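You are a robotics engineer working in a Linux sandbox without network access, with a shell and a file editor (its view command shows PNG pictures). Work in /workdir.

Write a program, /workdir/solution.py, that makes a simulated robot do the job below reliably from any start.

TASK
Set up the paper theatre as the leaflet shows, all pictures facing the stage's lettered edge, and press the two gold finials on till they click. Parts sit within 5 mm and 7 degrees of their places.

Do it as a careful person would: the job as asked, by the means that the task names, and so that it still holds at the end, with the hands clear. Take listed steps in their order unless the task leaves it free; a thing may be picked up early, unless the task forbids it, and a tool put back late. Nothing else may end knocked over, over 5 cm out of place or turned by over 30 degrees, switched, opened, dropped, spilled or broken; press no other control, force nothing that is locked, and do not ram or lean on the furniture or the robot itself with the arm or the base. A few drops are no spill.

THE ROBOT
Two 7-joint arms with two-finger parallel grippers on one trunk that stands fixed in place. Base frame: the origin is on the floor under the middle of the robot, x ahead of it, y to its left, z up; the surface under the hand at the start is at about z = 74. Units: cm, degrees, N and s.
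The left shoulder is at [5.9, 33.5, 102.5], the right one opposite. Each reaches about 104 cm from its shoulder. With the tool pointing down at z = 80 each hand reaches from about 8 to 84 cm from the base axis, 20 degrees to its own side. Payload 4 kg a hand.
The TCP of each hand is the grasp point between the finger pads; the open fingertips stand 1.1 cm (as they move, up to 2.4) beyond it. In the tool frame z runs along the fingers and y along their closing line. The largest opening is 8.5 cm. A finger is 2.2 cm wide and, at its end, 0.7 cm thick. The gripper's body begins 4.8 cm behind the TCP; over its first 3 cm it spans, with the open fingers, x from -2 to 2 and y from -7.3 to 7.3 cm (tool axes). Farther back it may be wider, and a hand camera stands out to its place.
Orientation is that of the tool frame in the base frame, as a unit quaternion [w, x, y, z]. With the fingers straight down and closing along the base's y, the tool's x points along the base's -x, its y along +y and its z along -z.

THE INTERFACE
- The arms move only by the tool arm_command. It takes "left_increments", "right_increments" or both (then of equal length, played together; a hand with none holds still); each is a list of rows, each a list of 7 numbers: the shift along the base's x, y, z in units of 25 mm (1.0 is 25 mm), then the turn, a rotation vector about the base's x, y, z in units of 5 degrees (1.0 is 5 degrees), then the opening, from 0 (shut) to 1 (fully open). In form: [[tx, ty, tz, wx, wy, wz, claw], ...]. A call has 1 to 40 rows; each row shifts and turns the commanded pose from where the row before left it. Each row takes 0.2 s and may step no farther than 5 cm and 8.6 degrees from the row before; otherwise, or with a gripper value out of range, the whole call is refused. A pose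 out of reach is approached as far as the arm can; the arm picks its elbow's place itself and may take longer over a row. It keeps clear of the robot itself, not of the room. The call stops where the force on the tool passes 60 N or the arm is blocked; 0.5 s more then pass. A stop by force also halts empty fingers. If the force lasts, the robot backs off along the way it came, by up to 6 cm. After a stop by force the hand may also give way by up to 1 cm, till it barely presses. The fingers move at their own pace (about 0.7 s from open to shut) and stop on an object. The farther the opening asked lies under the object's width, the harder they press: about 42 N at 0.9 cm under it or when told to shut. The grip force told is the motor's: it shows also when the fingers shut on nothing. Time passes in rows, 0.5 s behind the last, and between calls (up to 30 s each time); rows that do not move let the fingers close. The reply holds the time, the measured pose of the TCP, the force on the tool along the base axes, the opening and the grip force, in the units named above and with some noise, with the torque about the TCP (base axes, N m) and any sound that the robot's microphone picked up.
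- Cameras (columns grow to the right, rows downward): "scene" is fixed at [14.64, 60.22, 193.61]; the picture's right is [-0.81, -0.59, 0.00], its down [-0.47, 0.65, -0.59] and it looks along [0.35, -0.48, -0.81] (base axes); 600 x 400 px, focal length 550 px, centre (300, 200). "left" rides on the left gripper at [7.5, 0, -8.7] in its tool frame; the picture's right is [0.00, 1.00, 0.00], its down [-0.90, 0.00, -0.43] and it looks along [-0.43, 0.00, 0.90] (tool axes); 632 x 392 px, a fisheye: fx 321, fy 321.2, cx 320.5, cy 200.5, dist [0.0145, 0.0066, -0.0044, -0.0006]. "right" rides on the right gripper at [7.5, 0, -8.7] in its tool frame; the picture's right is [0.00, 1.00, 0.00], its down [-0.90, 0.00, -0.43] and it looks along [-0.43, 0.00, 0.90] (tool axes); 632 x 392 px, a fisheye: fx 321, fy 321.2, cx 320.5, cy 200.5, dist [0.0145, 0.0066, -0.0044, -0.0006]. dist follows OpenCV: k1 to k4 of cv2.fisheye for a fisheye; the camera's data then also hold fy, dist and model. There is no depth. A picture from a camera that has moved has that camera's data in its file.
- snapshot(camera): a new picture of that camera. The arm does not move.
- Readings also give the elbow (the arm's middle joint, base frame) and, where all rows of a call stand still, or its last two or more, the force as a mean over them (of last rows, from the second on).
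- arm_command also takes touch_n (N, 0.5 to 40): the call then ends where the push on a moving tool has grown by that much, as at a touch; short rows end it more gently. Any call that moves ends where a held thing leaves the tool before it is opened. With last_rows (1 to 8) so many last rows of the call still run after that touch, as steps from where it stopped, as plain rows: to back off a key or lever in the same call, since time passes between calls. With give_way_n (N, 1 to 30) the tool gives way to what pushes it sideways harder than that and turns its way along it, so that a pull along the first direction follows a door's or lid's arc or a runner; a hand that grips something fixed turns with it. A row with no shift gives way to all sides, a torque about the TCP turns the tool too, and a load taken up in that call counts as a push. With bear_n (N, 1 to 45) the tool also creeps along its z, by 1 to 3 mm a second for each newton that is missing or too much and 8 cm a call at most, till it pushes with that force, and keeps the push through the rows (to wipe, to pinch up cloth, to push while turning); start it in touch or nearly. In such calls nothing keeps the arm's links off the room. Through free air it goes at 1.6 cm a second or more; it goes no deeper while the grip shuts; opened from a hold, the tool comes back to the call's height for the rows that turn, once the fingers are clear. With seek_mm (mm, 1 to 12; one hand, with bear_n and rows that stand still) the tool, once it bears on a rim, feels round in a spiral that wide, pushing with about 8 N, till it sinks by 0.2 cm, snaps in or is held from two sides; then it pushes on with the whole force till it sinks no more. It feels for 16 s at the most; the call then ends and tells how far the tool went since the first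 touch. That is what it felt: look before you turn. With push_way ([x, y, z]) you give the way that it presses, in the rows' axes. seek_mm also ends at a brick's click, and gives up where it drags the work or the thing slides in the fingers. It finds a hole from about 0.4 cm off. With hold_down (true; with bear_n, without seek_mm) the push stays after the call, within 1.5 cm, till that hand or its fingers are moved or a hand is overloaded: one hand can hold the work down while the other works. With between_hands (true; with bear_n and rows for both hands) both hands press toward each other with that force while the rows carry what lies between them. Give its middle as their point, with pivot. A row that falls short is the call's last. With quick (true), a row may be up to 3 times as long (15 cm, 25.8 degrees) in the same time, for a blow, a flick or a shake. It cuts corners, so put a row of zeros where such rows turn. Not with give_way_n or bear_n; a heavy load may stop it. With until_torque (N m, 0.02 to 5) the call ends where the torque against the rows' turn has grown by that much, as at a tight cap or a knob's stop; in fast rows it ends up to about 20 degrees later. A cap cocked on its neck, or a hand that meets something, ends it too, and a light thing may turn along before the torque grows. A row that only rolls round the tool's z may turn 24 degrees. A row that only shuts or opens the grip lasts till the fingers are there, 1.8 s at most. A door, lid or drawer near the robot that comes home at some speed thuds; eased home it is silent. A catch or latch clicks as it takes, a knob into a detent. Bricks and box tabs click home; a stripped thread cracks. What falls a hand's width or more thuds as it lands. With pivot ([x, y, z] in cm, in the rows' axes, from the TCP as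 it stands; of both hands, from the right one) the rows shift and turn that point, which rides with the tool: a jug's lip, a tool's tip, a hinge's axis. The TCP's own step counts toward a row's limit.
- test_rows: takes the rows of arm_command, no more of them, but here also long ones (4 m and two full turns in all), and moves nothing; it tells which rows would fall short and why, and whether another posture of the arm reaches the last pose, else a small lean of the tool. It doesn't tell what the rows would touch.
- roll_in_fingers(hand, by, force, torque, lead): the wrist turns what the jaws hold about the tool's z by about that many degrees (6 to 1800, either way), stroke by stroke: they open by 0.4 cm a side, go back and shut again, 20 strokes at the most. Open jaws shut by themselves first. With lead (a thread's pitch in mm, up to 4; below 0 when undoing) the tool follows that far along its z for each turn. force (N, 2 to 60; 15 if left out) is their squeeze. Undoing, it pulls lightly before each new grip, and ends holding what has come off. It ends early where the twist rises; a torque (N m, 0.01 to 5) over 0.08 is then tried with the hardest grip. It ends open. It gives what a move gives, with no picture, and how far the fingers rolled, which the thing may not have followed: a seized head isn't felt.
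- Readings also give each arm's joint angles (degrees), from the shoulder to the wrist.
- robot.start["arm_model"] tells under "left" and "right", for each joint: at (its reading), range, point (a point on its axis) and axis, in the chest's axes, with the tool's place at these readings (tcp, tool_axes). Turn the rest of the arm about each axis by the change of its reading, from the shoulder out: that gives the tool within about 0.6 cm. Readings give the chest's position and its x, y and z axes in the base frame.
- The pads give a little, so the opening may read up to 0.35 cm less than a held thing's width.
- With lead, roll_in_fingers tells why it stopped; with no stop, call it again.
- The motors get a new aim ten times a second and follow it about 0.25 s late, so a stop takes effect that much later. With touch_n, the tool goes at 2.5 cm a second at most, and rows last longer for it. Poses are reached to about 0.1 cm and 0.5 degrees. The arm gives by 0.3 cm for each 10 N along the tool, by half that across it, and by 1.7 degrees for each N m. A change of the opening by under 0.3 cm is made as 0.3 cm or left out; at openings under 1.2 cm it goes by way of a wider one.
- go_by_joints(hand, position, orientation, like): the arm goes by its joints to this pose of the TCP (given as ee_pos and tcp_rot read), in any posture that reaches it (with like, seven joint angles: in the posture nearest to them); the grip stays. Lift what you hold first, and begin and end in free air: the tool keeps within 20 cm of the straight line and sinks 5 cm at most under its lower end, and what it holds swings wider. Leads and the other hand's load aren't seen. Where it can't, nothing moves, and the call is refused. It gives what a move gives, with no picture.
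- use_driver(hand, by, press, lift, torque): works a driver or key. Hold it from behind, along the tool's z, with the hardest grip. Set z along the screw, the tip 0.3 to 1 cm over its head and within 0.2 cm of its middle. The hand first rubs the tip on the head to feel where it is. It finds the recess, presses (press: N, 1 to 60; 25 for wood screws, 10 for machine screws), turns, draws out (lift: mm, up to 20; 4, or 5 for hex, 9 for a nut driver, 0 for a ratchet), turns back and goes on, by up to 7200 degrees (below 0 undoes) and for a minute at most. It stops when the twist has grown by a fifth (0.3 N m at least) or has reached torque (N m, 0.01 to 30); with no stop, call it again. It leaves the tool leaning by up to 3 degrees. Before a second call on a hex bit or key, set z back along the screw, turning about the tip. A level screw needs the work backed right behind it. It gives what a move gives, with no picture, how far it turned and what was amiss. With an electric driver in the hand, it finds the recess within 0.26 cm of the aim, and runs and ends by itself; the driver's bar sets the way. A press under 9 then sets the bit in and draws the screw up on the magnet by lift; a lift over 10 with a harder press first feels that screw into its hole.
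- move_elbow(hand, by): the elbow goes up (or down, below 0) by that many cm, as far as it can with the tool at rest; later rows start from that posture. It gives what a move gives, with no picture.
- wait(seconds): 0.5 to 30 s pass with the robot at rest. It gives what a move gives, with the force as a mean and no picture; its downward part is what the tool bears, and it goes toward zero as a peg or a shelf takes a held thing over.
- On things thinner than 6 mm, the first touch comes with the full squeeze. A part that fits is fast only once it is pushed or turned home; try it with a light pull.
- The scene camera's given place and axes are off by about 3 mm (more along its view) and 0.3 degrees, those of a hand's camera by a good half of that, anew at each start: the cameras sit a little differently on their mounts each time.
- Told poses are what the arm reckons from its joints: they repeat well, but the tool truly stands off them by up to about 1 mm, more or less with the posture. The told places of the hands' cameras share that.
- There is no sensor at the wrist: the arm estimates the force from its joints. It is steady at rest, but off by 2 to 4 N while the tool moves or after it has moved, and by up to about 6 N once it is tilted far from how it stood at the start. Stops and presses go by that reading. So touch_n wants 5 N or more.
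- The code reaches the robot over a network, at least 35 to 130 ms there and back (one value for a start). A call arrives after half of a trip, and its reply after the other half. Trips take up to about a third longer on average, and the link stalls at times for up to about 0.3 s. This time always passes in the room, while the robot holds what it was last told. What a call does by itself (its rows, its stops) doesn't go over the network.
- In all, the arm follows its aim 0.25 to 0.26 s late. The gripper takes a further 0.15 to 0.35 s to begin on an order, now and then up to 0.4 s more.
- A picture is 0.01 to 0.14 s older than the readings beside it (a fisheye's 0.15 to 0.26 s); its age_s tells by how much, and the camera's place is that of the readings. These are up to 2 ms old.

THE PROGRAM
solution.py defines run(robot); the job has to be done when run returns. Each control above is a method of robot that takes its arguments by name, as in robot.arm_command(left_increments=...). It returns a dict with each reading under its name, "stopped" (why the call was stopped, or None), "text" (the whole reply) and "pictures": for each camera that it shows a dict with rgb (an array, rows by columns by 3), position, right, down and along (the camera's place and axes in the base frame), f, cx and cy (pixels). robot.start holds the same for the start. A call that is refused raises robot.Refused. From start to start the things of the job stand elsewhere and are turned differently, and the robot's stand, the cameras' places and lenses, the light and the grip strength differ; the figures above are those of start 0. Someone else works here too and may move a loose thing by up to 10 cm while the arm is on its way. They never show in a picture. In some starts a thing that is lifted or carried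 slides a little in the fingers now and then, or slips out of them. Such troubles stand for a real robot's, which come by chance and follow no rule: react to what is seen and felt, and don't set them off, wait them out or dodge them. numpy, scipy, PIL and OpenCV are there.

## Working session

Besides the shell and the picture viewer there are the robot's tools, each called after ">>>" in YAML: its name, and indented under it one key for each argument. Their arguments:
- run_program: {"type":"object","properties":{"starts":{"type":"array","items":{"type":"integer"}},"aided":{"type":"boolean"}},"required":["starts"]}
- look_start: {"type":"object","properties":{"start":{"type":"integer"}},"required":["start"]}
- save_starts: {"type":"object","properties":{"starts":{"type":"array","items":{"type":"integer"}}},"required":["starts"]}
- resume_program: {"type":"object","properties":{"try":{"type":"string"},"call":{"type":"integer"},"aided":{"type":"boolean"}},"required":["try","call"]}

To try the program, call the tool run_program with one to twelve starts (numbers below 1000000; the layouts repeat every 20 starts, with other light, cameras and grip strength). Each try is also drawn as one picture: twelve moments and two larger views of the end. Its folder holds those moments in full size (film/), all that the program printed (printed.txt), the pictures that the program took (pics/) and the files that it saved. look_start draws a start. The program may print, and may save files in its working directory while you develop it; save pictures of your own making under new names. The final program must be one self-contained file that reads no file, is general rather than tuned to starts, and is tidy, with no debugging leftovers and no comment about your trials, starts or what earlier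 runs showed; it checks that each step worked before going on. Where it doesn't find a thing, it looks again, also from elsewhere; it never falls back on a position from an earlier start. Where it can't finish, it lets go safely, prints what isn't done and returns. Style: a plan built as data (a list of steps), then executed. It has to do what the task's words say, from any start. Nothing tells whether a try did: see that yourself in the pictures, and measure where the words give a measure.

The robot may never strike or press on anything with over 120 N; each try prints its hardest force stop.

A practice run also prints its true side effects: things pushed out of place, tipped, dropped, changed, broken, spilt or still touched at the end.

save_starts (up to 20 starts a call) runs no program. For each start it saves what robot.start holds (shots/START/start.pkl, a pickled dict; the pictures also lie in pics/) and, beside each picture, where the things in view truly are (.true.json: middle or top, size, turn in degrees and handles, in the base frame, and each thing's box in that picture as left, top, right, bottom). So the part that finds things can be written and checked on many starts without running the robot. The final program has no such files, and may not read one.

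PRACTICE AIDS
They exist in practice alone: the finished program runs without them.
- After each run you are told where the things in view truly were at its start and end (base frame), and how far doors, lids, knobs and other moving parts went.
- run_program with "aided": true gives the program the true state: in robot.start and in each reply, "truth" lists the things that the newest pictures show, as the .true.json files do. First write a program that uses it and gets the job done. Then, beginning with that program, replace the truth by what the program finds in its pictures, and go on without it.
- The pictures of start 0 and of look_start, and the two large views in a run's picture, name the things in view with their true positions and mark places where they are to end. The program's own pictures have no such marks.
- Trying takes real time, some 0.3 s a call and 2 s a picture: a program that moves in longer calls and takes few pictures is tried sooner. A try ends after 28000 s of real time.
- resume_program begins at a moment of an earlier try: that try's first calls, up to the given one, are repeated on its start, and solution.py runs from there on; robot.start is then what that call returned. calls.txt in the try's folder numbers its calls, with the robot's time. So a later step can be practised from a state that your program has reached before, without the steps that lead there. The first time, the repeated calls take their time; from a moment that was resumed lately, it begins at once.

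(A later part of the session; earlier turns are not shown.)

```bash
cd /workdir; ls; ls src tmp | head -100; cat build.sh; wc -l src/*
```

```text
__pycache__
base.py
both.sh
build.sh
cam.py
ed.py
ex1.py
ex2.py
fake.py
kin.py
lg.sh
lib.py
mkres.py
mont.py
pics
runs
shots
sm.sh
solution.py
src
start0
tmp
truth.py
src:
a_geometry.py
b_hand.py
c_vision.py
d_parts.py
e_motion.py
f_looking.py
g_skills.py
h_plan.py
z_debug.py

tmp:
a.png
all.txt
b.png
both.txt
d1.py
d2.py
d3.py
ds.py
e.py
f1.py
f1.txt
f2.py
f2.txt
f3.py
f4.py
f5.py
f6.py
fallen0.pkl
fallen1.pkl
fallen12.pkl
fallen14.pkl
fallen15.pkl
fallen17.pkl
fallen18.pkl
fallen19.pkl
fallen2.pkl
fallen20.pkl
fallen21.pkl
fallen22.pkl
fallen23.pkl
fallen24.pkl
fallen25.pkl
fallen26.pkl
fallen27.pkl
fallen28.pkl
fallen3.pkl
fallen30.pkl
fallen32.pkl
fallen33.pkl
fallen34.pkl
fallen35.pkl
fallen36.pkl
fallen37.pkl
fallen38.pkl
fallen39.pkl
fallen4.pkl
fallen40.pkl
fallen41.pkl
fallen42.pkl
fallen5.pkl
fallen6.pkl
fallen7.pkl
fallen8.pkl
fallen9.pkl
fk.py
jam12.pkl
jam18.pkl
m0.png
m1.png
o.txt
o1.txt
o2.txt
p1.py
p2.py
p3.py
p4.py
p5.py
q1.py
q2.py
q3.py
q4.py
q5.py
q6.py
q7.py
q8.py
res.py
short.py
src_before_leaps
t.py
t1.py
t10.py
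t11.py
t2.py
t3.py
t4.py
t5.py
t6.py
t7.py
#!/bin/bash
# build.sh [extra files...]: joins the sources into solution.py
cd /workdir && cat src/[a-h]_*.py "$@" > solution.py && python3 -m py_compile solution.py
   153 src/a_geometry.py
   158 src/b_hand.py
   305 src/c_vision.py
   470 src/d_parts.py
   398 src/e_motion.py
   328 src/f_looking.py
   469 src/g_skills.py
    82 src/h_plan.py
   154 src/z_debug.py
  2517 total
```

```bash
cd /workdir; cat src/e_motion.py; cat tmp/t6.py; cat both.sh; cat tmp/fk.py; cat tmp/t11.py
```

```text
# ---------------------------------------------------------------- the scene

TABLE_AND_MAST = Boxes.spanning((-20, 130, -100, 150, TABLE_Z - 10, TABLE_Z), (-15, 6, -5, 5, 0, 250))
SHOULDERS = Boxes.spanning((-5, 17, -50, 50, TABLE_Z, 115))

# The room that the hands leave to the right wall, the leaflet and the kit till they have been seen.
UNSEEN_WALL = -56.0
UNSEEN_LEAFLET = Boxes.spanning((-34, 34, 0, 20, 0, 31)).moved(placed(80, 0, TABLE_Z, -90) @ turn(0, -32))
UNSEEN_KIT = Boxes.spanning((38, 110, -60, 60, TABLE_Z, TABLE_Z + 21))


def bulk_of(things):
    return sum((thing.boxes.moved(thing.pose) for thing in things), Boxes())


class Scene:
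    """The room and the kit, as last seen."""

    def __init__(self):
        self.wall, self.leaflet = UNSEEN_WALL, Leaflet()
        self.stage = Slab("stage", STAGE_SIZE, WOOD_TO_TABLE, STAGE_HOLLOWS)
        self.boards = [Slab(name, BOARD_SIZE, GREY_TO_TABLE, extras=RAILS if "arch" in BOARDS[name] else Boxes())
                       for name in BOARDS]
        self.slabs = [self.stage, *self.boards]
        cut_outs = [(Backdrop if name == "backdrop" else CutOut)(name) for name in SLOTS]
        self.parts = {part.name: part for part in [*cut_outs, *map(Post, POSTS), Arch(), *map(Finial, FINIALS)]}
        for part in self.parts.values():
            part.base, part.local = self.home_of(part)

    def home_of(self, part):
        """The board that carries a part as the kit comes, and its pose on that."""
        for board in self.boards:
            if part.name in BOARDS[board.name]:
                return board, placed(*BOARDS[board.name][part.name])
        return None, None

    def standing(self, *but):
        """The parts whose places are known."""
        return [part for part in self.parts.values() if part.pose is not None and part not in but]

    def riders(self, slab):
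        return [part for part in self.parts.values() if part.base is slab]

    def place_of(self, part):
        """Where a part belongs: in the stage, on the pegs as they were seen to lean, or on the arch as it was seen."""
        place, arch, posts = self.stage.pose @ PLACES[part.name], self.parts["arch"], [self.parts[post] for post in POSTS]
        if part.name in FINIALS and arch.base is self.stage:
            place[:2, 3] = (arch.pose @ inverse(PLACES["arch"]) @ PLACES[part.name])[:2, 3]
        if part is arch and all(post.base is self.stage for post in posts):
            pegs = apply(inverse(place), [apply(post.pose, POST_HEIGHT * UP) for post in posts])
            place = place @ placed(*pegs.mean(0)[:2], 0, np.degrees((pegs[0, 1] - pegs[1, 1]) / (2 * POST_X)))
        return place

    def ground(self, spots):
        """The height of the table or slab under each of these points."""
        heights = np.full(len(spots), TABLE_Z)
        for slab in self.slabs:
            local = apply(inverse(slab.pose), np.insert(spots[:, :2], 2, slab.top, 1))
            heights[(np.abs(local) < slab.size / 2).all(1)] = slab.top
        return heights

    def furniture(self):
        room = TABLE_AND_MAST + Boxes.spanning((-50, 130, self.wall - 30, self.wall, 0, 250))
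        room += UNSEEN_LEAFLET if self.leaflet.pose is None else bulk_of([self.leaflet])
        return room + (UNSEEN_KIT if any(slab.pose is None for slab in self.slabs) else bulk_of(self.slabs))

    def screens(self, *but):
        """What may hide a thing from a camera."""
        slabs = [slab for slab in self.slabs if slab.pose is not None and slab not in but]
        return bulk_of(self.standing(*but)) + bulk_of(slabs).moved(shift(z=-0.2))


# ---------------------------------------------------------------- planning moves

STRIDE, SWING = 1.5, 2.7        # spacing of the poses that are checked along a way
TIGHT, ROOMY = 0.2, 1.5         # clearance wanted next to the work and on the way
LEAST_SPARE = 0.5               # how much the arm stays short of its full stretch
WRIST_PACE = 10                 # degrees a row for a wrist joint; beyond that the elbow's way can't be foreseen
TWISTS = (0, -15, 15, -30, 30, -45, 45)
HALTS = ((8, 0, 92, 0, 80), (2, 0, 80, 0, 98))      # the second to sixth joint with the hand high above the table
SWAY = 25.0                     # how far a load may tip, in a leap, off the straight way between its two attitudes
LINK_RADIUS = 7.5
KIT_TOP = 98.0

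# A move by the joints, to a tool pose in a given posture.
Leap = namedtuple("Leap", "pose joints")


class Arm:
    """One arm: its last readings, the pose it was sent to, its camera, and its load (at 'carried' in the tool's frame)."""

    def __init__(self, hand, start):
        self.hand, self.side, self.lens = hand, 1 if hand == "left" else -1, start["pictures"][hand]
        self.chain = Chain(start["arm_model"][hand], pose_from_axes(start["chest position"], start["chest axes"]))
        self.read(start)
        self.camera, self.mount = inverse(self.tool) @ told_pose(self.lens), np.zeros(6)
        self.sent, self.asked, self.load, self.carried = self.tool, min(self.opening, 8.5), None, None
        self.sway = SWAY

    def read(self, reply):
        self.tool = pose_of(reply[f"{self.hand}_ee_pos"], reply[f"{self.hand}_tcp_rot"])
        self.joints = np.radians(reply[f"{self.hand}_joint angles"])
        self.opening, self.force = reply[f"{self.hand}_opening"], np.array(reply[f"{self.hand}_wrist_force"])

    def outboard(self):
        """How far the hand is to its own side of the robot's middle."""
        return self.side * self.tool[1, 3]

    def bulk(self, but=None):
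        boxes = Gripper.at(self.opening).boxes
        if self.load not in (None, but) and self.load.pose is None:
            boxes += self.load.boxes.moved(self.carried)
        return boxes.moved(self.tool)

    def load_points(self):
        return None if self.load is None else apply(self.carried, self.load.points)


class Obstacles:
    """What one arm, its hand and its load must keep clear of."""

    def __init__(self, scene, other, but=()):
        parts = scene.standing(*but)
        slabs = [slab for slab in scene.slabs if slab.pose is not None]
        self.points = np.concatenate([apply(other.tool, Gripper.at(other.opening).points)]
                                     + [apply(thing.pose, thing.points) for thing in parts + slabs])
        solids = scene.furniture() + other.bulk()
        self.solids, self.all = solids + SHOULDERS, solids + bulk_of(parts)
        self.links = along_links(other.chain.forward(other.joints)[1])

    def clearance(self, tool, opening, load=None):
        gripper = Gripper.at(opening)
        near = apply(inverse(tool), self.points)
        near = near[(np.abs(near - (3, 0, -15)) < (10.5, 9.5, 21)).all(1)]
        least = min(2.0, gripper.boxes.distance(near), self.solids.distance(apply(tool, gripper.points)))
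        return least if load is None else min(least, self.all.distance(apply(tool, load)))

    def link_room(self, places):
        links = along_links(places)
        return min(self.all.distance(links), norm(links[:, None] - self.links).min() - LINK_RADIUS) - LINK_RADIUS


def detours(start, goal):
    """The corners that lead away from two aims: ever higher, nearer to the robot and farther from the wall."""
    low, found = min(start[2], goal[2]), {}
    for rise, back in sorted(product((0, 1.5, 4, 7, 10, 13, 16, 20, 24, 29, 35), (0, 8, 16, 28)),
                             key=lambda detour: 2 * detour[0] + 1.5 * detour[1]):
        legs = []
        for x, y, z, *angles in (start, goal):
            height = max(z, min(low + rise, 118))
            drawn = x - np.clip(x - 38, 0, back), y + np.clip(-42 - y, 0, back)
            legs.append(((x, y, z, *angles), (x, y, height, *angles), (*drawn, height, *angles)))
        found[tuple(legs)] = None
    return list(found)


def spread(count):
    """The numbers from 1 up to count, coarse to fine, so that a fault shows early."""
    return sorted(range(1, count + 1), key=lambda index: -(index & -index))


class Planner:
    """Finds free ways for one arm with a given opening and load.

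    A way is a list of tool poses to glide through. A long one leaps instead where it is in free air, which
    leaves the elbow up; if need be it does so several times, with halts between.
    """

    def __init__(self, arm, obstacles, opening, load=None):
        self.chain, self.obstacles, self.sway = arm.chain, obstacles, 180 if load is None else arm.sway
        self.clearance = partial(obstacles.clearance, opening=opening, load=load)

    def clear_poses(self, corners, end_rooms):
        """Poses along these corners, closer together in narrow places; None if something is in the way."""
        aims, ends = [corners[0]], set()
        for start, end in zip(corners, corners[1:]):
            count = int(np.ceil(max(norm((end - start)[:3]) / STRIDE, norm((end - start)[3:]) / SWING) - 1e-6))
            aims += list(np.linspace(start, end, count + 1)[1:])
            ends.add(len(aims) - 1)
        poses, rooms = {}, {}
        for index in spread(len(aims) - 1):
            pose = self.chain.drawn_in(tool_pose(aims[index]), LEAST_SPARE)
            away = min(0.3 * norm(pose[:2, 3] - end[:2]) + 0.04 * norm(aims[index][3:] - end[3:]) + least
                       for end, least in zip(corners[[0, -1]], end_rooms))
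            poses[index], rooms[index] = pose, self.clearance(pose)
            if rooms[index] < min(ROOMY, away):
                return None
        chosen, last = [], 0
        for index in range(1, len(aims)):
            if index in ends or rooms[index] < ROOMY or index - last >= 3:
                chosen += [poses[index]] * (2 if index in ends else 1)
                last = index
        return chosen

    def glide(self, joints, corners, *end_rooms):
        """Straight moves along these corners: (their poses from the first corner on, the joints at the last), or None."""
        poses, way = self.clear_poses(np.array(corners), end_rooms), [tool_pose(corners[0])]
        if poses is None:
            return None
        joint_room = min(5.0, self.chain.room(joints) - 1)
        link_room = min(0.0, self.obstacles.link_room(self.chain.forward(joints)[1]) - 0.5)
        for pose in poses:
            earlier, (joints, places) = joints, self.chain.follow(joints, pose)
            if joints is None or self.chain.room(joints) < joint_room or self.obstacles.link_room(places) < link_room:
                return None
            count = int(np.degrees(np.abs(joints - earlier)[4:].max()) / WRIST_PACE) + 1
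            if count > 4:
                return None
            way += [between(way[-1], pose, index / count) for index in range(1, count)] + [pose]
        return way, joints

    def sways(self, one, other):
        """Whether the way by the joints between two postures would tip the load too far."""
        ups = np.array([self.chain.forward(joints)[0][2, :3] for joints in np.linspace(one, other, 9)])
        return (ups * unit(np.linspace(ups[0], ups[-1], 9))).sum(1).min() < np.cos(np.radians(self.sway))

    def upright(self, joints):
        """The posture near this one with the fingers pointing straight down, or None."""
        aim = aim_of(self.chain.forward(joints)[0])
        joints = self.chain.follow(joints, tool_pose((*aim[:4], 0, 0)), np.arange(7) != 2)[0]
        return joints if joints is not None and self.chain.room(joints) > 3 else None

    def halts(self, one, other, high):
        """The choices of halts between two postures: high above the table, or so that the tool spins upright."""
        if high:
            return [[np.array([(one[0] + other[0]) / 2, *np.radians(high), end[6]]) for end in (one, other)]]
        if not self.sways(one, other):
            return [[]]
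        halts = [halt for halt in map(self.upright, (one, other)) if halt is not None]
        return [[halt] for halt in halts] + [halts]

    def can_leap(self, one, other):
        """Whether the way by the joints between two postures is free, and as straight and level as the robot asks."""
        if self.sways(one, other):
            return False
        count = int(np.degrees(np.abs(other - one) / (1.4, 1.4, 2, 2, 3.5, 3.5, 3.5)).max()) + 1
        start, end = (self.chain.forward(joints)[0][:3, 3] for joints in (one, other))
        link_room = min(0.0, self.obstacles.link_room(self.chain.forward(one)[1]) - 0.5)
        for index in spread(count + 1):
            tool, places, _ = self.chain.forward(one + (other - one) * (index - 1) / count)
            aside = norm(np.linspace(start, end, 20) - tool[:3, 3]).min()
            if (aside > 17 or tool[2, 3] < min(start[2], end[2]) - 3.5
                    or self.clearance(tool) < ROOMY or self.obstacles.link_room(places) < link_room):
                return False
        return True

    def posture(self, pose, room):
        """The plainest posture at a tool pose that leaves the joints so many degrees and the links free, or None."""
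        for twist in TWISTS if self.chain.spare(pose) >= LEAST_SPARE and self.chain.ease(pose) > -20 else ():
            joints = self.chain.posture(pose, twist)
            if joints is not None and self.chain.room(joints) >= room and self.obstacles.link_room(self.chain.forward(joints)[1]) > 0:
                return joints
        return None

    def route(self, start, joints, goal, room=8):
        """A free way between two tool poses that leaves the joints so many degrees: (the way, those joints), or None."""
        posture = self.posture(goal, room) if self.clearance(goal) >= TIGHT else None
        if posture is None:
            return None
        first, last, tight = aim_of(start), aim_of(goal), min(TIGHT, self.clearance(start) - 0.05)
        last[3] = first[3] + wrap(last[3] - first[3])
        for out, back in detours(first, last)[:14] if np.degrees(np.abs(posture - joints)).max() < 60 else ():
            found = self.glide(joints, out + back[::-1], tight, TIGHT)
            if found and self.chain.room(found[1]) >= room and abs(np.degrees(found[1] - posture)[2]) < 25:
                return found[0][1:], found[1]
        leave = cache(lambda corners: self.glide(joints, corners, tight, ROOMY))
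        arrive = cache(lambda corners: self.glide(posture, corners, TIGHT, ROOMY))
        can_leap = cache(lambda one, other: self.can_leap(np.array(one), np.array(other)))
        for high, (out, back) in product((None, *HALTS), detours(first, last)):
            if leave(out) and arrive(back):
                (rising, one), (sinking, other) = leave(out), arrive(back)
                for halts in self.halts(one, other, high) if self.chain.spare(sinking[-1]) > 1.5 else ():
                    if all(starmap(can_leap, pairwise(map(tuple, (one, *halts, other))))):
                        leaps = [Leap(self.chain.forward(halt)[0], halt) for halt in halts] + [Leap(sinking[-1], other)]
                        return [*rising[1:], *leaps, *sinking[-2::-1]], posture
        return None


# ---------------------------------------------------------------- the robot

RESTS = {"left": tool_pose((40, 40, 105, 60, 0, 0)), "right": tool_pose((39, -36, 105, -60, 0, 0))}


class Rig:
    """The robot's arms and cameras, and the scene as they have seen it."""

    def __init__(self, robot):
        self.robot, self.scene, self.clicks = robot, Scene(), 0
        self.arms = {hand: Arm(hand, robot.start) for hand in HANDS}

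    def other(self, arm):
        return self.arms[OTHER[arm.hand]]

    def obstacles(self, arm, *but):
        return Obstacles(self.scene, self.other(arm), but)

    def view(self, picture, mount=np.zeros(6)):
        return View(picture, mount, sum((arm.bulk(arm.load) for arm in self.arms.values()), Boxes()))

    def snapshot(self, arm):
        """A picture is older than its readings, so the arm first comes to rest."""
        self.call(arm, arm.sent, self.robot.wait, seconds=0.5)
        return self.view(self.robot.snapshot(camera=arm.hand)["pictures"][arm.hand], arm.mount)

    def call(self, arm, aim, control, **arguments):
        """Sends the arm to an aim by one of the robot's controls, takes the readings in and sees that the load is still held."""
        try:
            reply = control(**arguments)
        except self.robot.Refused as refusal:
            arm.sway /= 2
            raise Trouble(f"a move was refused: {refusal}")
        for each in self.arms.values():
            each.read(reply)
        feeling, astray = "touch_n" in arguments, (np.array(gap(aim, arm.tool)) > (0.2, 0.6)).any()
        arm.sent = between(aim, arm.tool, 1.0 if reply["stopped"] else 0.0 if feeling else 1.0 if astray else 0.4)
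        self.clicks += "snap" in str(reply.get("heard"))
        if arm.load is not None and arm.opening < arm.asked + 0.15:
            lost, arm.load = arm.load, None
            lost.lose(arm.tool @ arm.carried)
            self.set_opening(arm, arm.opening + 1)
            raise Trouble(f"the {lost.name} slipped out of the fingers")
        if not feeling and (reply["stopped"] or gap(aim, arm.tool)[0] > 1.5):
            raise Trouble(reply["stopped"] or f"the {arm.hand} arm fell short")
        return reply

    def command(self, arm, moves, **options):
        """Plays moves (a shift and a rotation vector each). Only a call that feels its way may end early."""
        steps = []
        for move in np.array(moves, float).reshape(-1, 6):
            count = int(np.ceil(max(norm(move[:3]) / 4.9, norm(move[3:]) / 8.5, 1)))
            steps += [move / count] * count
        for first in range(0, len(steps), 40):
            rows, aim = [], arm.sent
            for step in steps[first:first + 40]:
                rows.append([*(step / (2.5, 2.5, 2.5, 5, 5, 5)).tolist(), float(arm.asked / 8.5)])
                aim = shift(*aim[:3, 3] + step[:3]) @ nudge((0, 0, 0, *step[3:])) @ shift(*-aim[:3, 3]) @ aim
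            reply = self.call(arm, aim, self.robot.arm_command, **{f"{arm.hand}_increments": rows}, **options)
            if reply["stopped"]:
                break
        return reply

    def leap(self, arm, pose, joints):
        self.call(arm, pose, self.robot.go_by_joints, hand=arm.hand, position=pose[:3, 3].tolist(),
                  orientation=np.roll(Rotation.from_matrix(pose[:3, :3]).as_quat(), 1).tolist(), like=np.degrees(joints).tolist())

    def drive(self, arm, poses, still=0, **options):
        """Moves through tool poses."""
        moves = [[*(after[:3, 3] - before[:3, 3]), *rotvec(after @ inverse(before))]
                 for before, after in zip([arm.sent, *poses], poses)]
        return self.command(arm, moves + [np.zeros(6)] * still, **options)

    def slide(self, arm, offset, stride=1.0, **options):
        """Moves straight, by so many cm a row."""
        count = max(1, int(np.ceil(norm(offset) / stride)))
        return self.command(arm, [[*(np.array(offset) / count), 0, 0, 0]] * count, **options)

    def press(self, arm, force):
        """Pushes straight down till the force has grown by so much; the arm is soft, so its aim goes deep."""
        self.slide(arm, -(1.5 + force / 7) * UP, 0.18, touch_n=force)

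    def set_opening(self, arm, opening):
        if abs(opening - arm.asked) > 0.05:
            arm.asked = opening
            self.command(arm, np.zeros(6))

    def route(self, arm, goal):
        return Planner(arm, self.obstacles(arm), arm.opening, arm.load_points()).route(arm.tool, arm.joints, goal)

    def follow(self, arm, way, **options):
        for leaping, steps in groupby(way, lambda step: isinstance(step, Leap)):
            if leaping:
                for leap in steps:
                    self.leap(arm, *leap)
            elif self.drive(arm, list(steps), still=0 if options else 1, **options)["stopped"]:
                raise Trouble(f"the {arm.hand} hand touched something on its way")

    def go(self, arm, *goals):
        """Goes to the first of these poses to which there is a free way, and tells its index."""
        for index, goal in enumerate(goals):
            route = self.route(arm, goal)
            if route is not None:
                self.follow(arm, route[0])
                return index
        raise Trouble(f"the {arm.hand} hand has no free way")

    def back_off(self, arm):
        """Draws the hand straight up till it and its load are above the kit."""
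        rise = KIT_TOP - arm.bulk().outline()[:, 2].min()
        if rise > 1 and self.obstacles(arm).clearance(arm.tool, arm.opening, arm.load_points()) < 2:
            self.drive(arm, [arm.chain.drawn_in(raised(arm.tool, height), LEAST_SPARE)
                             for height in np.linspace(0, min(rise, 12), 9)[1:]], touch_n=20)

    def rest(self, arm):
        """Takes the hand out of the other's way."""
        if gap(arm.tool, RESTS[arm.hand])[0] > 2:
            self.go(arm, RESTS[arm.hand])
exec(open('/workdir/tmp/fk.py').read())
run='024_start120'
rig=at(run,load(f'/workdir/runs/{run}/s0388.pkl')['state']); a=rig.arms['right']
print('wall',rig.scene.wall, np.degrees(a.joints).round(), a.chain.room(a.joints))
why(rig,a,RESTS['right'])
rig.slide(a,12*UP); why(rig,a,RESTS['right'])
print(a.chain.forward(a.joints)[1].round())
#!/bin/bash
# both.sh v|q : fake planning on all 20 layouts, two processes
cd /workdir; export OMP_NUM_THREADS=1
python3 fake.py $1 0 1 2 3 4 5 6 7 8 9 > tmp/o1.txt 2>&1 &
python3 fake.py $1 10 11 12 13 14 15 16 17 18 19 > tmp/o2.txt 2>&1; wait; cat tmp/o1.txt tmp/o2.txt
"""fake robot set to a saved state"""
import sys,os,re,ast
ARGS=sys.argv[1:]
exec(open('/workdir/fake.py').read().split("if __name__")[0])
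exec(open('/workdir/src/z_debug.py').read().split("def state_of")[1].split("class Spy")[0].join(["def state_of",""]))
exec(open('/workdir/tmp/why.py').read())
def load(f): return pickle.load(open(f,'rb'))
def calls(run): return sorted(int(f[-8:-4]) for f in glob.glob(f'/workdir/runs/{run}/s[0-9]*.pkl'))
_seize=seize
def seize(rig,arm,part,hold):
    rig.robot.thick=hold.pinch or part.thickness; _seize(rig,arm,part,hold)
    print('     seize',arm.hand,aim_of(hold.take),'pinch',round(hold.pinch,1),'merit',round(hold.merit,1),'grip',aim_of(hold.grip))
pick_up=_shut
_mp=match_poses
def match_poses(edges,poses,views,*a,**k):
    if sys._getframe(1).f_code.co_name=='inspect_load':
        held=sys._getframe(1).f_locals['held']; return -np.array([gap(p,held)[0]+gap(p,held)[1] for p in poses])
    return _mp(edges,poses,views,*a,**k)
_go=Rig.go
def go(self,arm,*goals):
    try: return _go(self,arm,*goals)
    except Trouble:
        if os.environ.get('WHY'):
            print('goals',len(goals))
            for g in goals[:int(os.environ['WHY'])]: why(self,arm,g,2)
        raise
Rig.go=go
def at(run,st):
    i=int(run.split('start')[1])%20
    install(i); R=Fake(i); R.start=load(f'/workdir/runs/{run}/first.pkl'); rig=Rig(R); restore(rig,st); R.info=''
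    for h,a in rig.arms.items():
        R.P[h]=a.tool.copy(); R.q[h]=a.joints.copy(); R.r[h+'_opening']=a.opening; a.sent=a.tool
        R.r[h+'_ee_pos']=list(a.tool[:3,3]); R.r[h+'_tcp_rot']=list(np.roll(Rotation.from_matrix(a.tool[:3,:3]).as_quat(),1)); R.r[h+'_joint angles']=list(np.degrees(a.joints))
    return rig
def attempt(rig,f,*a):
    t0=time.time()
    try: f(rig,*a); print(f'     OK robot {rig.robot.t:.0f} cpu {time.time()-t0:.0f}',flush=True)
    except Trouble as e: print(f'     TROUBLE {e} robot {rig.robot.t:.0f} cpu {time.time()-t0:.0f}',[f.name for f in traceback.extract_tb(e.__traceback__)][1:],flush=True)
"""fuzz: from random free poses, is there a way to rest?"""
exec(open('/workdir/tmp/fk.py').read())
rs=np.random.RandomState(int(ARGS[0])); bad=0;n=0; T=[]
for run in ARGS[1:]:
    cs=calls(run); rig=at(run,load(f'/workdir/runs/{run}/s{cs[-1]:04d}.pkl')['state'])
    for a in rig.arms.values():
        a.load=None; a.tool=RESTS[a.hand]; a.joints=a.chain.posture(a.tool,0)
    k=0
    while k<25:
        a=rig.arms[HANDS[rs.randint(2)]]; op=rs.choice([1.5,3.4,8.5])
        aim=(rs.uniform(30,80),a.side*rs.uniform(-15,58),rs.uniform(77,100),rs.uniform(-180,180),rs.uniform(-45,45),0); P=tool_pose(aim)
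        pl=Planner(a,rig.obstacles(a),op); c=pl.clearance(P)
        if c<0.3 or c>=2 and rs.rand()<.9: continue
        q=pl.posture(P,8)
        if q is None: continue
        k+=1; t=time.time(); r=pl.route(P,q,RESTS[a.hand]); T.append(time.time()-t)
        if r is None:
            keep=a.tool,a.joints,a.opening; a.tool,a.joints,a.opening=P,q,op
            back=None
            print(run,a.hand,op,end=' '); why(rig,a,RESTS[a.hand],0); a.tool,a.joints,a.opening=keep; bad+=1
print(bad,len(T),np.mean(T),np.max(T))
```

```bash
cd /workdir; cat src/g_skills.py | head -250
```

```text
# ---------------------------------------------------------------- taking and setting parts

PLAY = 1.2                      # how much wider than a part the fingers stand around it
ARMS_DISAGREE = 0.35            # by how much one hand's camera may misplace the other hand
LIFT = 2.0                      # how far a part is drawn straight up out of its board

# A way to take a part: the tool's pose in the base frame and in the part's, and the poses that lead there.
# A pinch is the width of a part that lies so flat that the fingertips have to feel for the table beside it.
Hold = namedtuple("Hold", "merit take grip opening pinch way", defaults=[0, None])


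def rated_poses(arm, obstacles, part, pose, grip, rise, most_cost):
    """The tool poses for one grip on the variants of a part's pose: (merit, tool pose), the best first."""
    found, planner = [], Planner(arm, obstacles, part.thickness + PLAY)
    for variant, cost in part.variants:
        tool = pose @ variant @ grip
        spare = arm.chain.spare(raised(tool, rise))
        if cost > most_cost or spare < LEAST_SPARE + 0.1 or cost and any(merit > 4 - cost for merit, _ in found):
            continue
        room = planner.clearance(tool)
        joints = planner.posture(tool, 10) if room > TIGHT + 0.05 else None
        if joints is not None:
            ease, swing = min(arm.chain.room(joints) / 30, 1), np.abs(joints - arm.joints).max() / 6
            found.append((1.5 * min(room, 1.2) + 0.3 * min(spare, 4) + ease - swing - cost, tool))
    return sorted(found, key=lambda entry: -entry[0])


def holds_on(rig, arm, part):
    """The ways to take a part that stands upright."""
    obstacles = rig.obstacles(arm, part)
    return [Hold(merit + rating, take, grip, part.thickness + PLAY + 0.4 * abs(aim_of(inverse(part.pose) @ take)[5]))
            for grip, merit in part.grips for rating, take in rated_poses(arm, obstacles, part, part.pose, grip, LIFT, 7)[:3]]


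def choose_hold(rig, arm, part, holds):
    """The best of these holds by which the part can also be set in its place, or None."""
    around, others = rig.obstacles(arm), rig.obstacles(arm, part)
    options = [(hold.merit + rating, index, put) for index, hold in enumerate(holds)
               for rating, put in rated_poses(arm, others, part, rig.scene.place_of(part), hold.grip, part.depth + 1, 2)[:4]]
    options.sort(key=lambda option: -option[0])
    way_to = cache(lambda index: Planner(arm, around, holds[index].opening).route(arm.tool, arm.joints, holds[index].take))
    for _, index, put in options[:40]:
        hold, there = holds[index], way_to(index)
        laden = Planner(arm, others, part.thickness, apply(inverse(hold.grip), part.points))
        if there and laden.route(raised(hold.take, LIFT), there[1], part.waiting(put), 10):
            return hold._replace(way=there[0])
    return None


def first_reachable(rig, arm, holds, run_up=0.0):
    """The first of these holds to which there is a way; it may end in a straight run along the fingers."""
    obstacles = rig.obstacles(arm)
    for hold in holds:
        route = Planner(arm, obstacles, hold.opening).route(arm.tool, arm.joints, hold.take @ shift(z=-run_up))
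        if route:
            return hold._replace(way=route[0] + [hold.take @ shift(z=1 - back) for back in np.arange(run_up, 0, -1)])
    return None


def seize(rig, arm, part, hold):
    """Brings the fingers around a part, shuts them and notes how it sits in them."""
    rig.set_opening(arm, hold.opening)
    split = max((index + 1 for index, step in enumerate(hold.way) if isinstance(step, Leap) or gap(step, hold.take)[0] > 3.5),
                default=0)
    rig.follow(arm, hold.way[:split])
    check_unmoved(rig, part, rig.snapshot(arm))
    rig.follow(arm, hold.way[split:], touch_n=12)
    if hold.pinch and rig.slide(arm, 1.3 * arm.tool[:3, 2], 0.15, touch_n=6)["stopped"]:
        rig.slide(arm, (fingertip(arm.opening) - fingertip(hold.pinch)) * arm.tool[:3, 2])
    off = inverse(arm.tool) @ hold.take
    rig.set_opening(arm, max(hold.pinch - 0.6, 0.0))
    if not arm.asked + 0.15 < arm.opening < hold.opening - PLAY + 0.3:
        rig.set_opening(arm, hold.opening)
        raise Trouble(f"the fingers missed the {part.name}")
    arm.load, arm.carried = part, nudge((off[0, 3], 0, off[2, 3], 0, rotvec(off)[1], 0)) @ inverse(hold.grip)
    part.put(None)


def pick_up(rig, arm, part, hold):
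    seize(rig, arm, part, hold)
    rig.slide(arm, LIFT * UP, 0.7)


def take(rig, arm, part):
    """Looks at a part on its board, grips it and draws it out."""
    def best_hold():
        hold = choose_hold(rig, arm, part, holds_on(rig, arm, part))
        if hold is None:
            raise Trouble(f"the {arm.hand} hand finds no grip for the {part.name}")
        return hold

    board = part.base
    rig.set_opening(arm, part.thickness + PLAY)
    near = best_hold().take
    beside = front_of(part.pose) if isinstance(part, CutOut) else aim_of(near)[3] + 90
    view = look_at(rig, arm, part, Sight(beside, 52, 19), near)
    track(rig, board, view)
    pose = measure(rig, part, [view], part.pose, part.leeway)
    if pose is None:
        part.lose(part.pose)
        raise Trouble(f"the {part.name} isn't to be seen on its board")
    part.put(pose, board)
    pick_up(rig, arm, part, best_hold())


def puts_for(rig, arm):
    """The tool's poses with its load in its place, the best first."""
    part = arm.load
    rated = rated_poses(arm, rig.obstacles(arm), part, rig.scene.place_of(part), inverse(arm.carried), part.depth + 1, 2)
    return [put for _, put in rated[:10]]


def suits_place(rig, arm):
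    """Whether the hand, as it holds its load, can get it to its place."""
    return not arm.asked and any(rig.route(arm, arm.load.waiting(put)) for put in puts_for(rig, arm))


def bring_over(rig, arm):
    """Carries the load to just over its place and looks at both there; gives the tool's pose at the place."""
    scene, part, puts = rig.scene, arm.load, puts_for(rig, arm)
    variant = inverse(scene.place_of(part)) @ puts[rig.go(arm, *map(part.waiting, puts))] @ arm.carried
    view = rig.snapshot(arm)
    held = part.in_fingers(view, arm.tool @ arm.carried)
    arm.carried = inverse(arm.tool) @ held
    if isinstance(part, Finial):
        return measure_peg(part, view, scene.place_of(part)) @ variant @ inverse(arm.carried)
    track(rig, scene.stage, view, part.boxes.moved(held))
    return scene.place_of(part) @ variant @ inverse(arm.carried)


def lower_into(rig, arm, put):
    """Lowers the load gently, then more firmly; tells how far short of the bottom it stays."""
    part, foot = arm.load, arm.carried[:3, 3]
    over = raised(put, max(arm.tool[2, 3] - put[2, 3], part.depth + 0.8))
    rig.drive(arm, [between(arm.sent, over, 0.5), over, raised(put, part.depth + 0.4)], still=1)
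    offset = (apply(put, foot) - apply(arm.tool, foot)) * (1, 1, 0)
    if norm(offset) > 0.07:
        rig.slide(arm, offset)
    rig.slide(arm, -(part.depth + 0.48) * UP, 0.25, touch_n=8)
    if 0.25 < arm.tool[2, 3] - put[2, 3] < part.depth + 0.25:
        rig.press(arm, 12)
    return arm.tool[2, 3] - put[2, 3]


def inspect_load(rig, arm):
    """Shows the load to the other hand's camera, to learn how it sits in the fingers now."""
    part, other, side = arm.load, rig.other(arm), arm.side
    grip = shift(*inverse(arm.carried)[:3, 3])
    rig.go(arm, *(placed(x, side * y, z, yaw) @ inverse(grip) @ inverse(arm.carried)
                  for z, (x, y), yaw in product((101, 108), ((36, 10), (42, 16)), 90 - side * np.array((90, 60, 115)))))
    rig.set_opening(other, 8.5)
    held, flat = arm.tool @ arm.carried, isinstance(part, CutOut)
    view = look_at(rig, other, part, Sight(front_of(held), 25, 23), pose=held)
    slides = [held @ grip @ nudge((x, 0, z, 0, angle, 0)) @ inverse(grip) for angle, x, z
              in product(range(-30, 31, 2), np.arange(-1.5, 1.6, 0.3), np.arange(-2.7, 1.6, 0.3) if flat else (0,))]
    guess = slides[match_poses(part.edges, slides, [view], 0.2).argmax()]
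    pose = measure(rig, part, [view], guess, (1, 0.05, flat, 0, 5, 0))
    rig.rest(other)
    if pose is None:
        raise Trouble(f"the {part.name} isn't to be seen in the fingers")
    slide = inverse(held @ grip) @ pose @ grip
    sideways = slide[0, 3] if abs(slide[0, 3]) > ARMS_DISAGREE else 0
    arm.carried = arm.carried @ grip @ nudge((sideways, 0, slide[2, 3], 0, rotvec(slide)[1], 0)) @ inverse(grip)


def let_go(rig, arm, base):
    part = arm.load
    part.put(arm.tool @ arm.carried, base)
    arm.load = None
    rig.set_opening(arm, arm.opening + (0.7 if isinstance(part, Finial) else PLAY))


def insert(rig, arm):
    """Brings the load into its place; where it doesn't go in, tries a little to each side, then looks at it again."""
    part = arm.load
    for _ in range(3):
        put = bring_over(rig, arm)
        across = unit(put[:3, 1] * (1, 1, 0))
        for x, y in ((0, 0), *part.pecks):
            short = lower_into(rig, arm, shift(*x * np.cross(UP, across) + y * across) @ put)
            if short < part.slack:
                return
            rig.slide(arm, (max(part.depth - short, 0) + 1.2) * UP)
            if short > part.depth + 0.4:
                break
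        if not isinstance(part, Finial):
            inspect_load(rig, arm)
        if isinstance(part, Arch):
            sight_posts(rig, OTHER[arm.hand])
            rig.rest(rig.other(arm))
    raise Trouble(f"the {part.name} won't go into its place")


def in_place(scene, part, pose):
    """Whether a pose is the part's place; a round part may be turned any way about its axis."""
    if pose is None:
        return False
    off = inverse(scene.stage.pose @ PLACES[part.name]) @ pose
    distance, angle = gap(off, np.eye(4) if isinstance(part, CutOut) else turn(2, yaw_of(off)))
    return distance < 0.5 and angle < 6


def seen_in_place(rig, part, view):
    """Whether this view shows the part in its place; notes how it stands there."""
    stage = rig.scene.stage
    pose = measure(rig, part, [view], stage.pose @ PLACES[part.name], np.maximum(part.leeway, (0.3, 0.1, 0.3, 2.5, 3, 0)))
    if not in_place(rig.scene, part, pose):
        return False
    part.put(pose, stage)
    return True


def views_in_stage(rig, arm, part, distance):
    """Up to three views of a part that stands in the stage, from different sides."""
    stage = rig.scene.stage
    ahead = front_of(stage.pose) - toward_arm(arm, part.pose) if isinstance(part, CutOut) else 0
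    for view in islice(views_of(rig, arm, part, np.add(ahead, (0, 35, -35, 70, -70)), 52, distance), 3):
        track(rig, stage, view)
        yield view


def confirm(rig, arm, part):
    if not any(seen_in_place(rig, part, view) for view in views_in_stage(rig, arm, part, 20)):
        part.lose(part.pose)
        raise Trouble(f"the {part.name} isn't seen in its place")


def holds_on_fallen(rig, arm, part):
    """The ways to take a part however it lies: best so that it can go to its place, else so that the other hand can take it."""
    obstacles, place, holds = rig.obstacles(arm, part), rig.scene.place_of(part), []
    direct = [(variant @ grip, 4 + merit, 0) for variant, cost in part.variants if not cost for grip, merit in part.grips]
    others = [apply(grip, Gripper.at(part.thickness + PLAY).points) for grip, _, _ in direct[::3]]
    for index, (grip, merit, pinch) in enumerate([*direct, *part.rescues()]):
        take, width = part.pose @ grip, pinch or part.thickness
        if take[2, 2] > 0.1 or arm.chain.spare(raised(take, 5)) < LEAST_SPARE or arm.chain.ease(take) < 6:
            continue
        room = min(obstacles.clearance(take @ shift(z=-back), width + play) for back, play in ((0, 0), (0, PLAY), (2, PLAY)))
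        if room < TIGHT:
            continue
        if index < len(direct):
            freedom = 2.0 * bool(rated_poses(arm, obstacles, part, place, grip, part.depth + 1, 2))
        else:
            freedom = min(np.median([Gripper.at(width).boxes.moved(grip).distance(points) for points in others]), 2.0)
        if freedom > 0.4:
            holds.append(Hold(merit + min(room, 1) + freedom - 2 * take[2, 2], take, grip, width + PLAY, pinch))
    return sorted(holds, key=lambda hold: -hold.merit)
```

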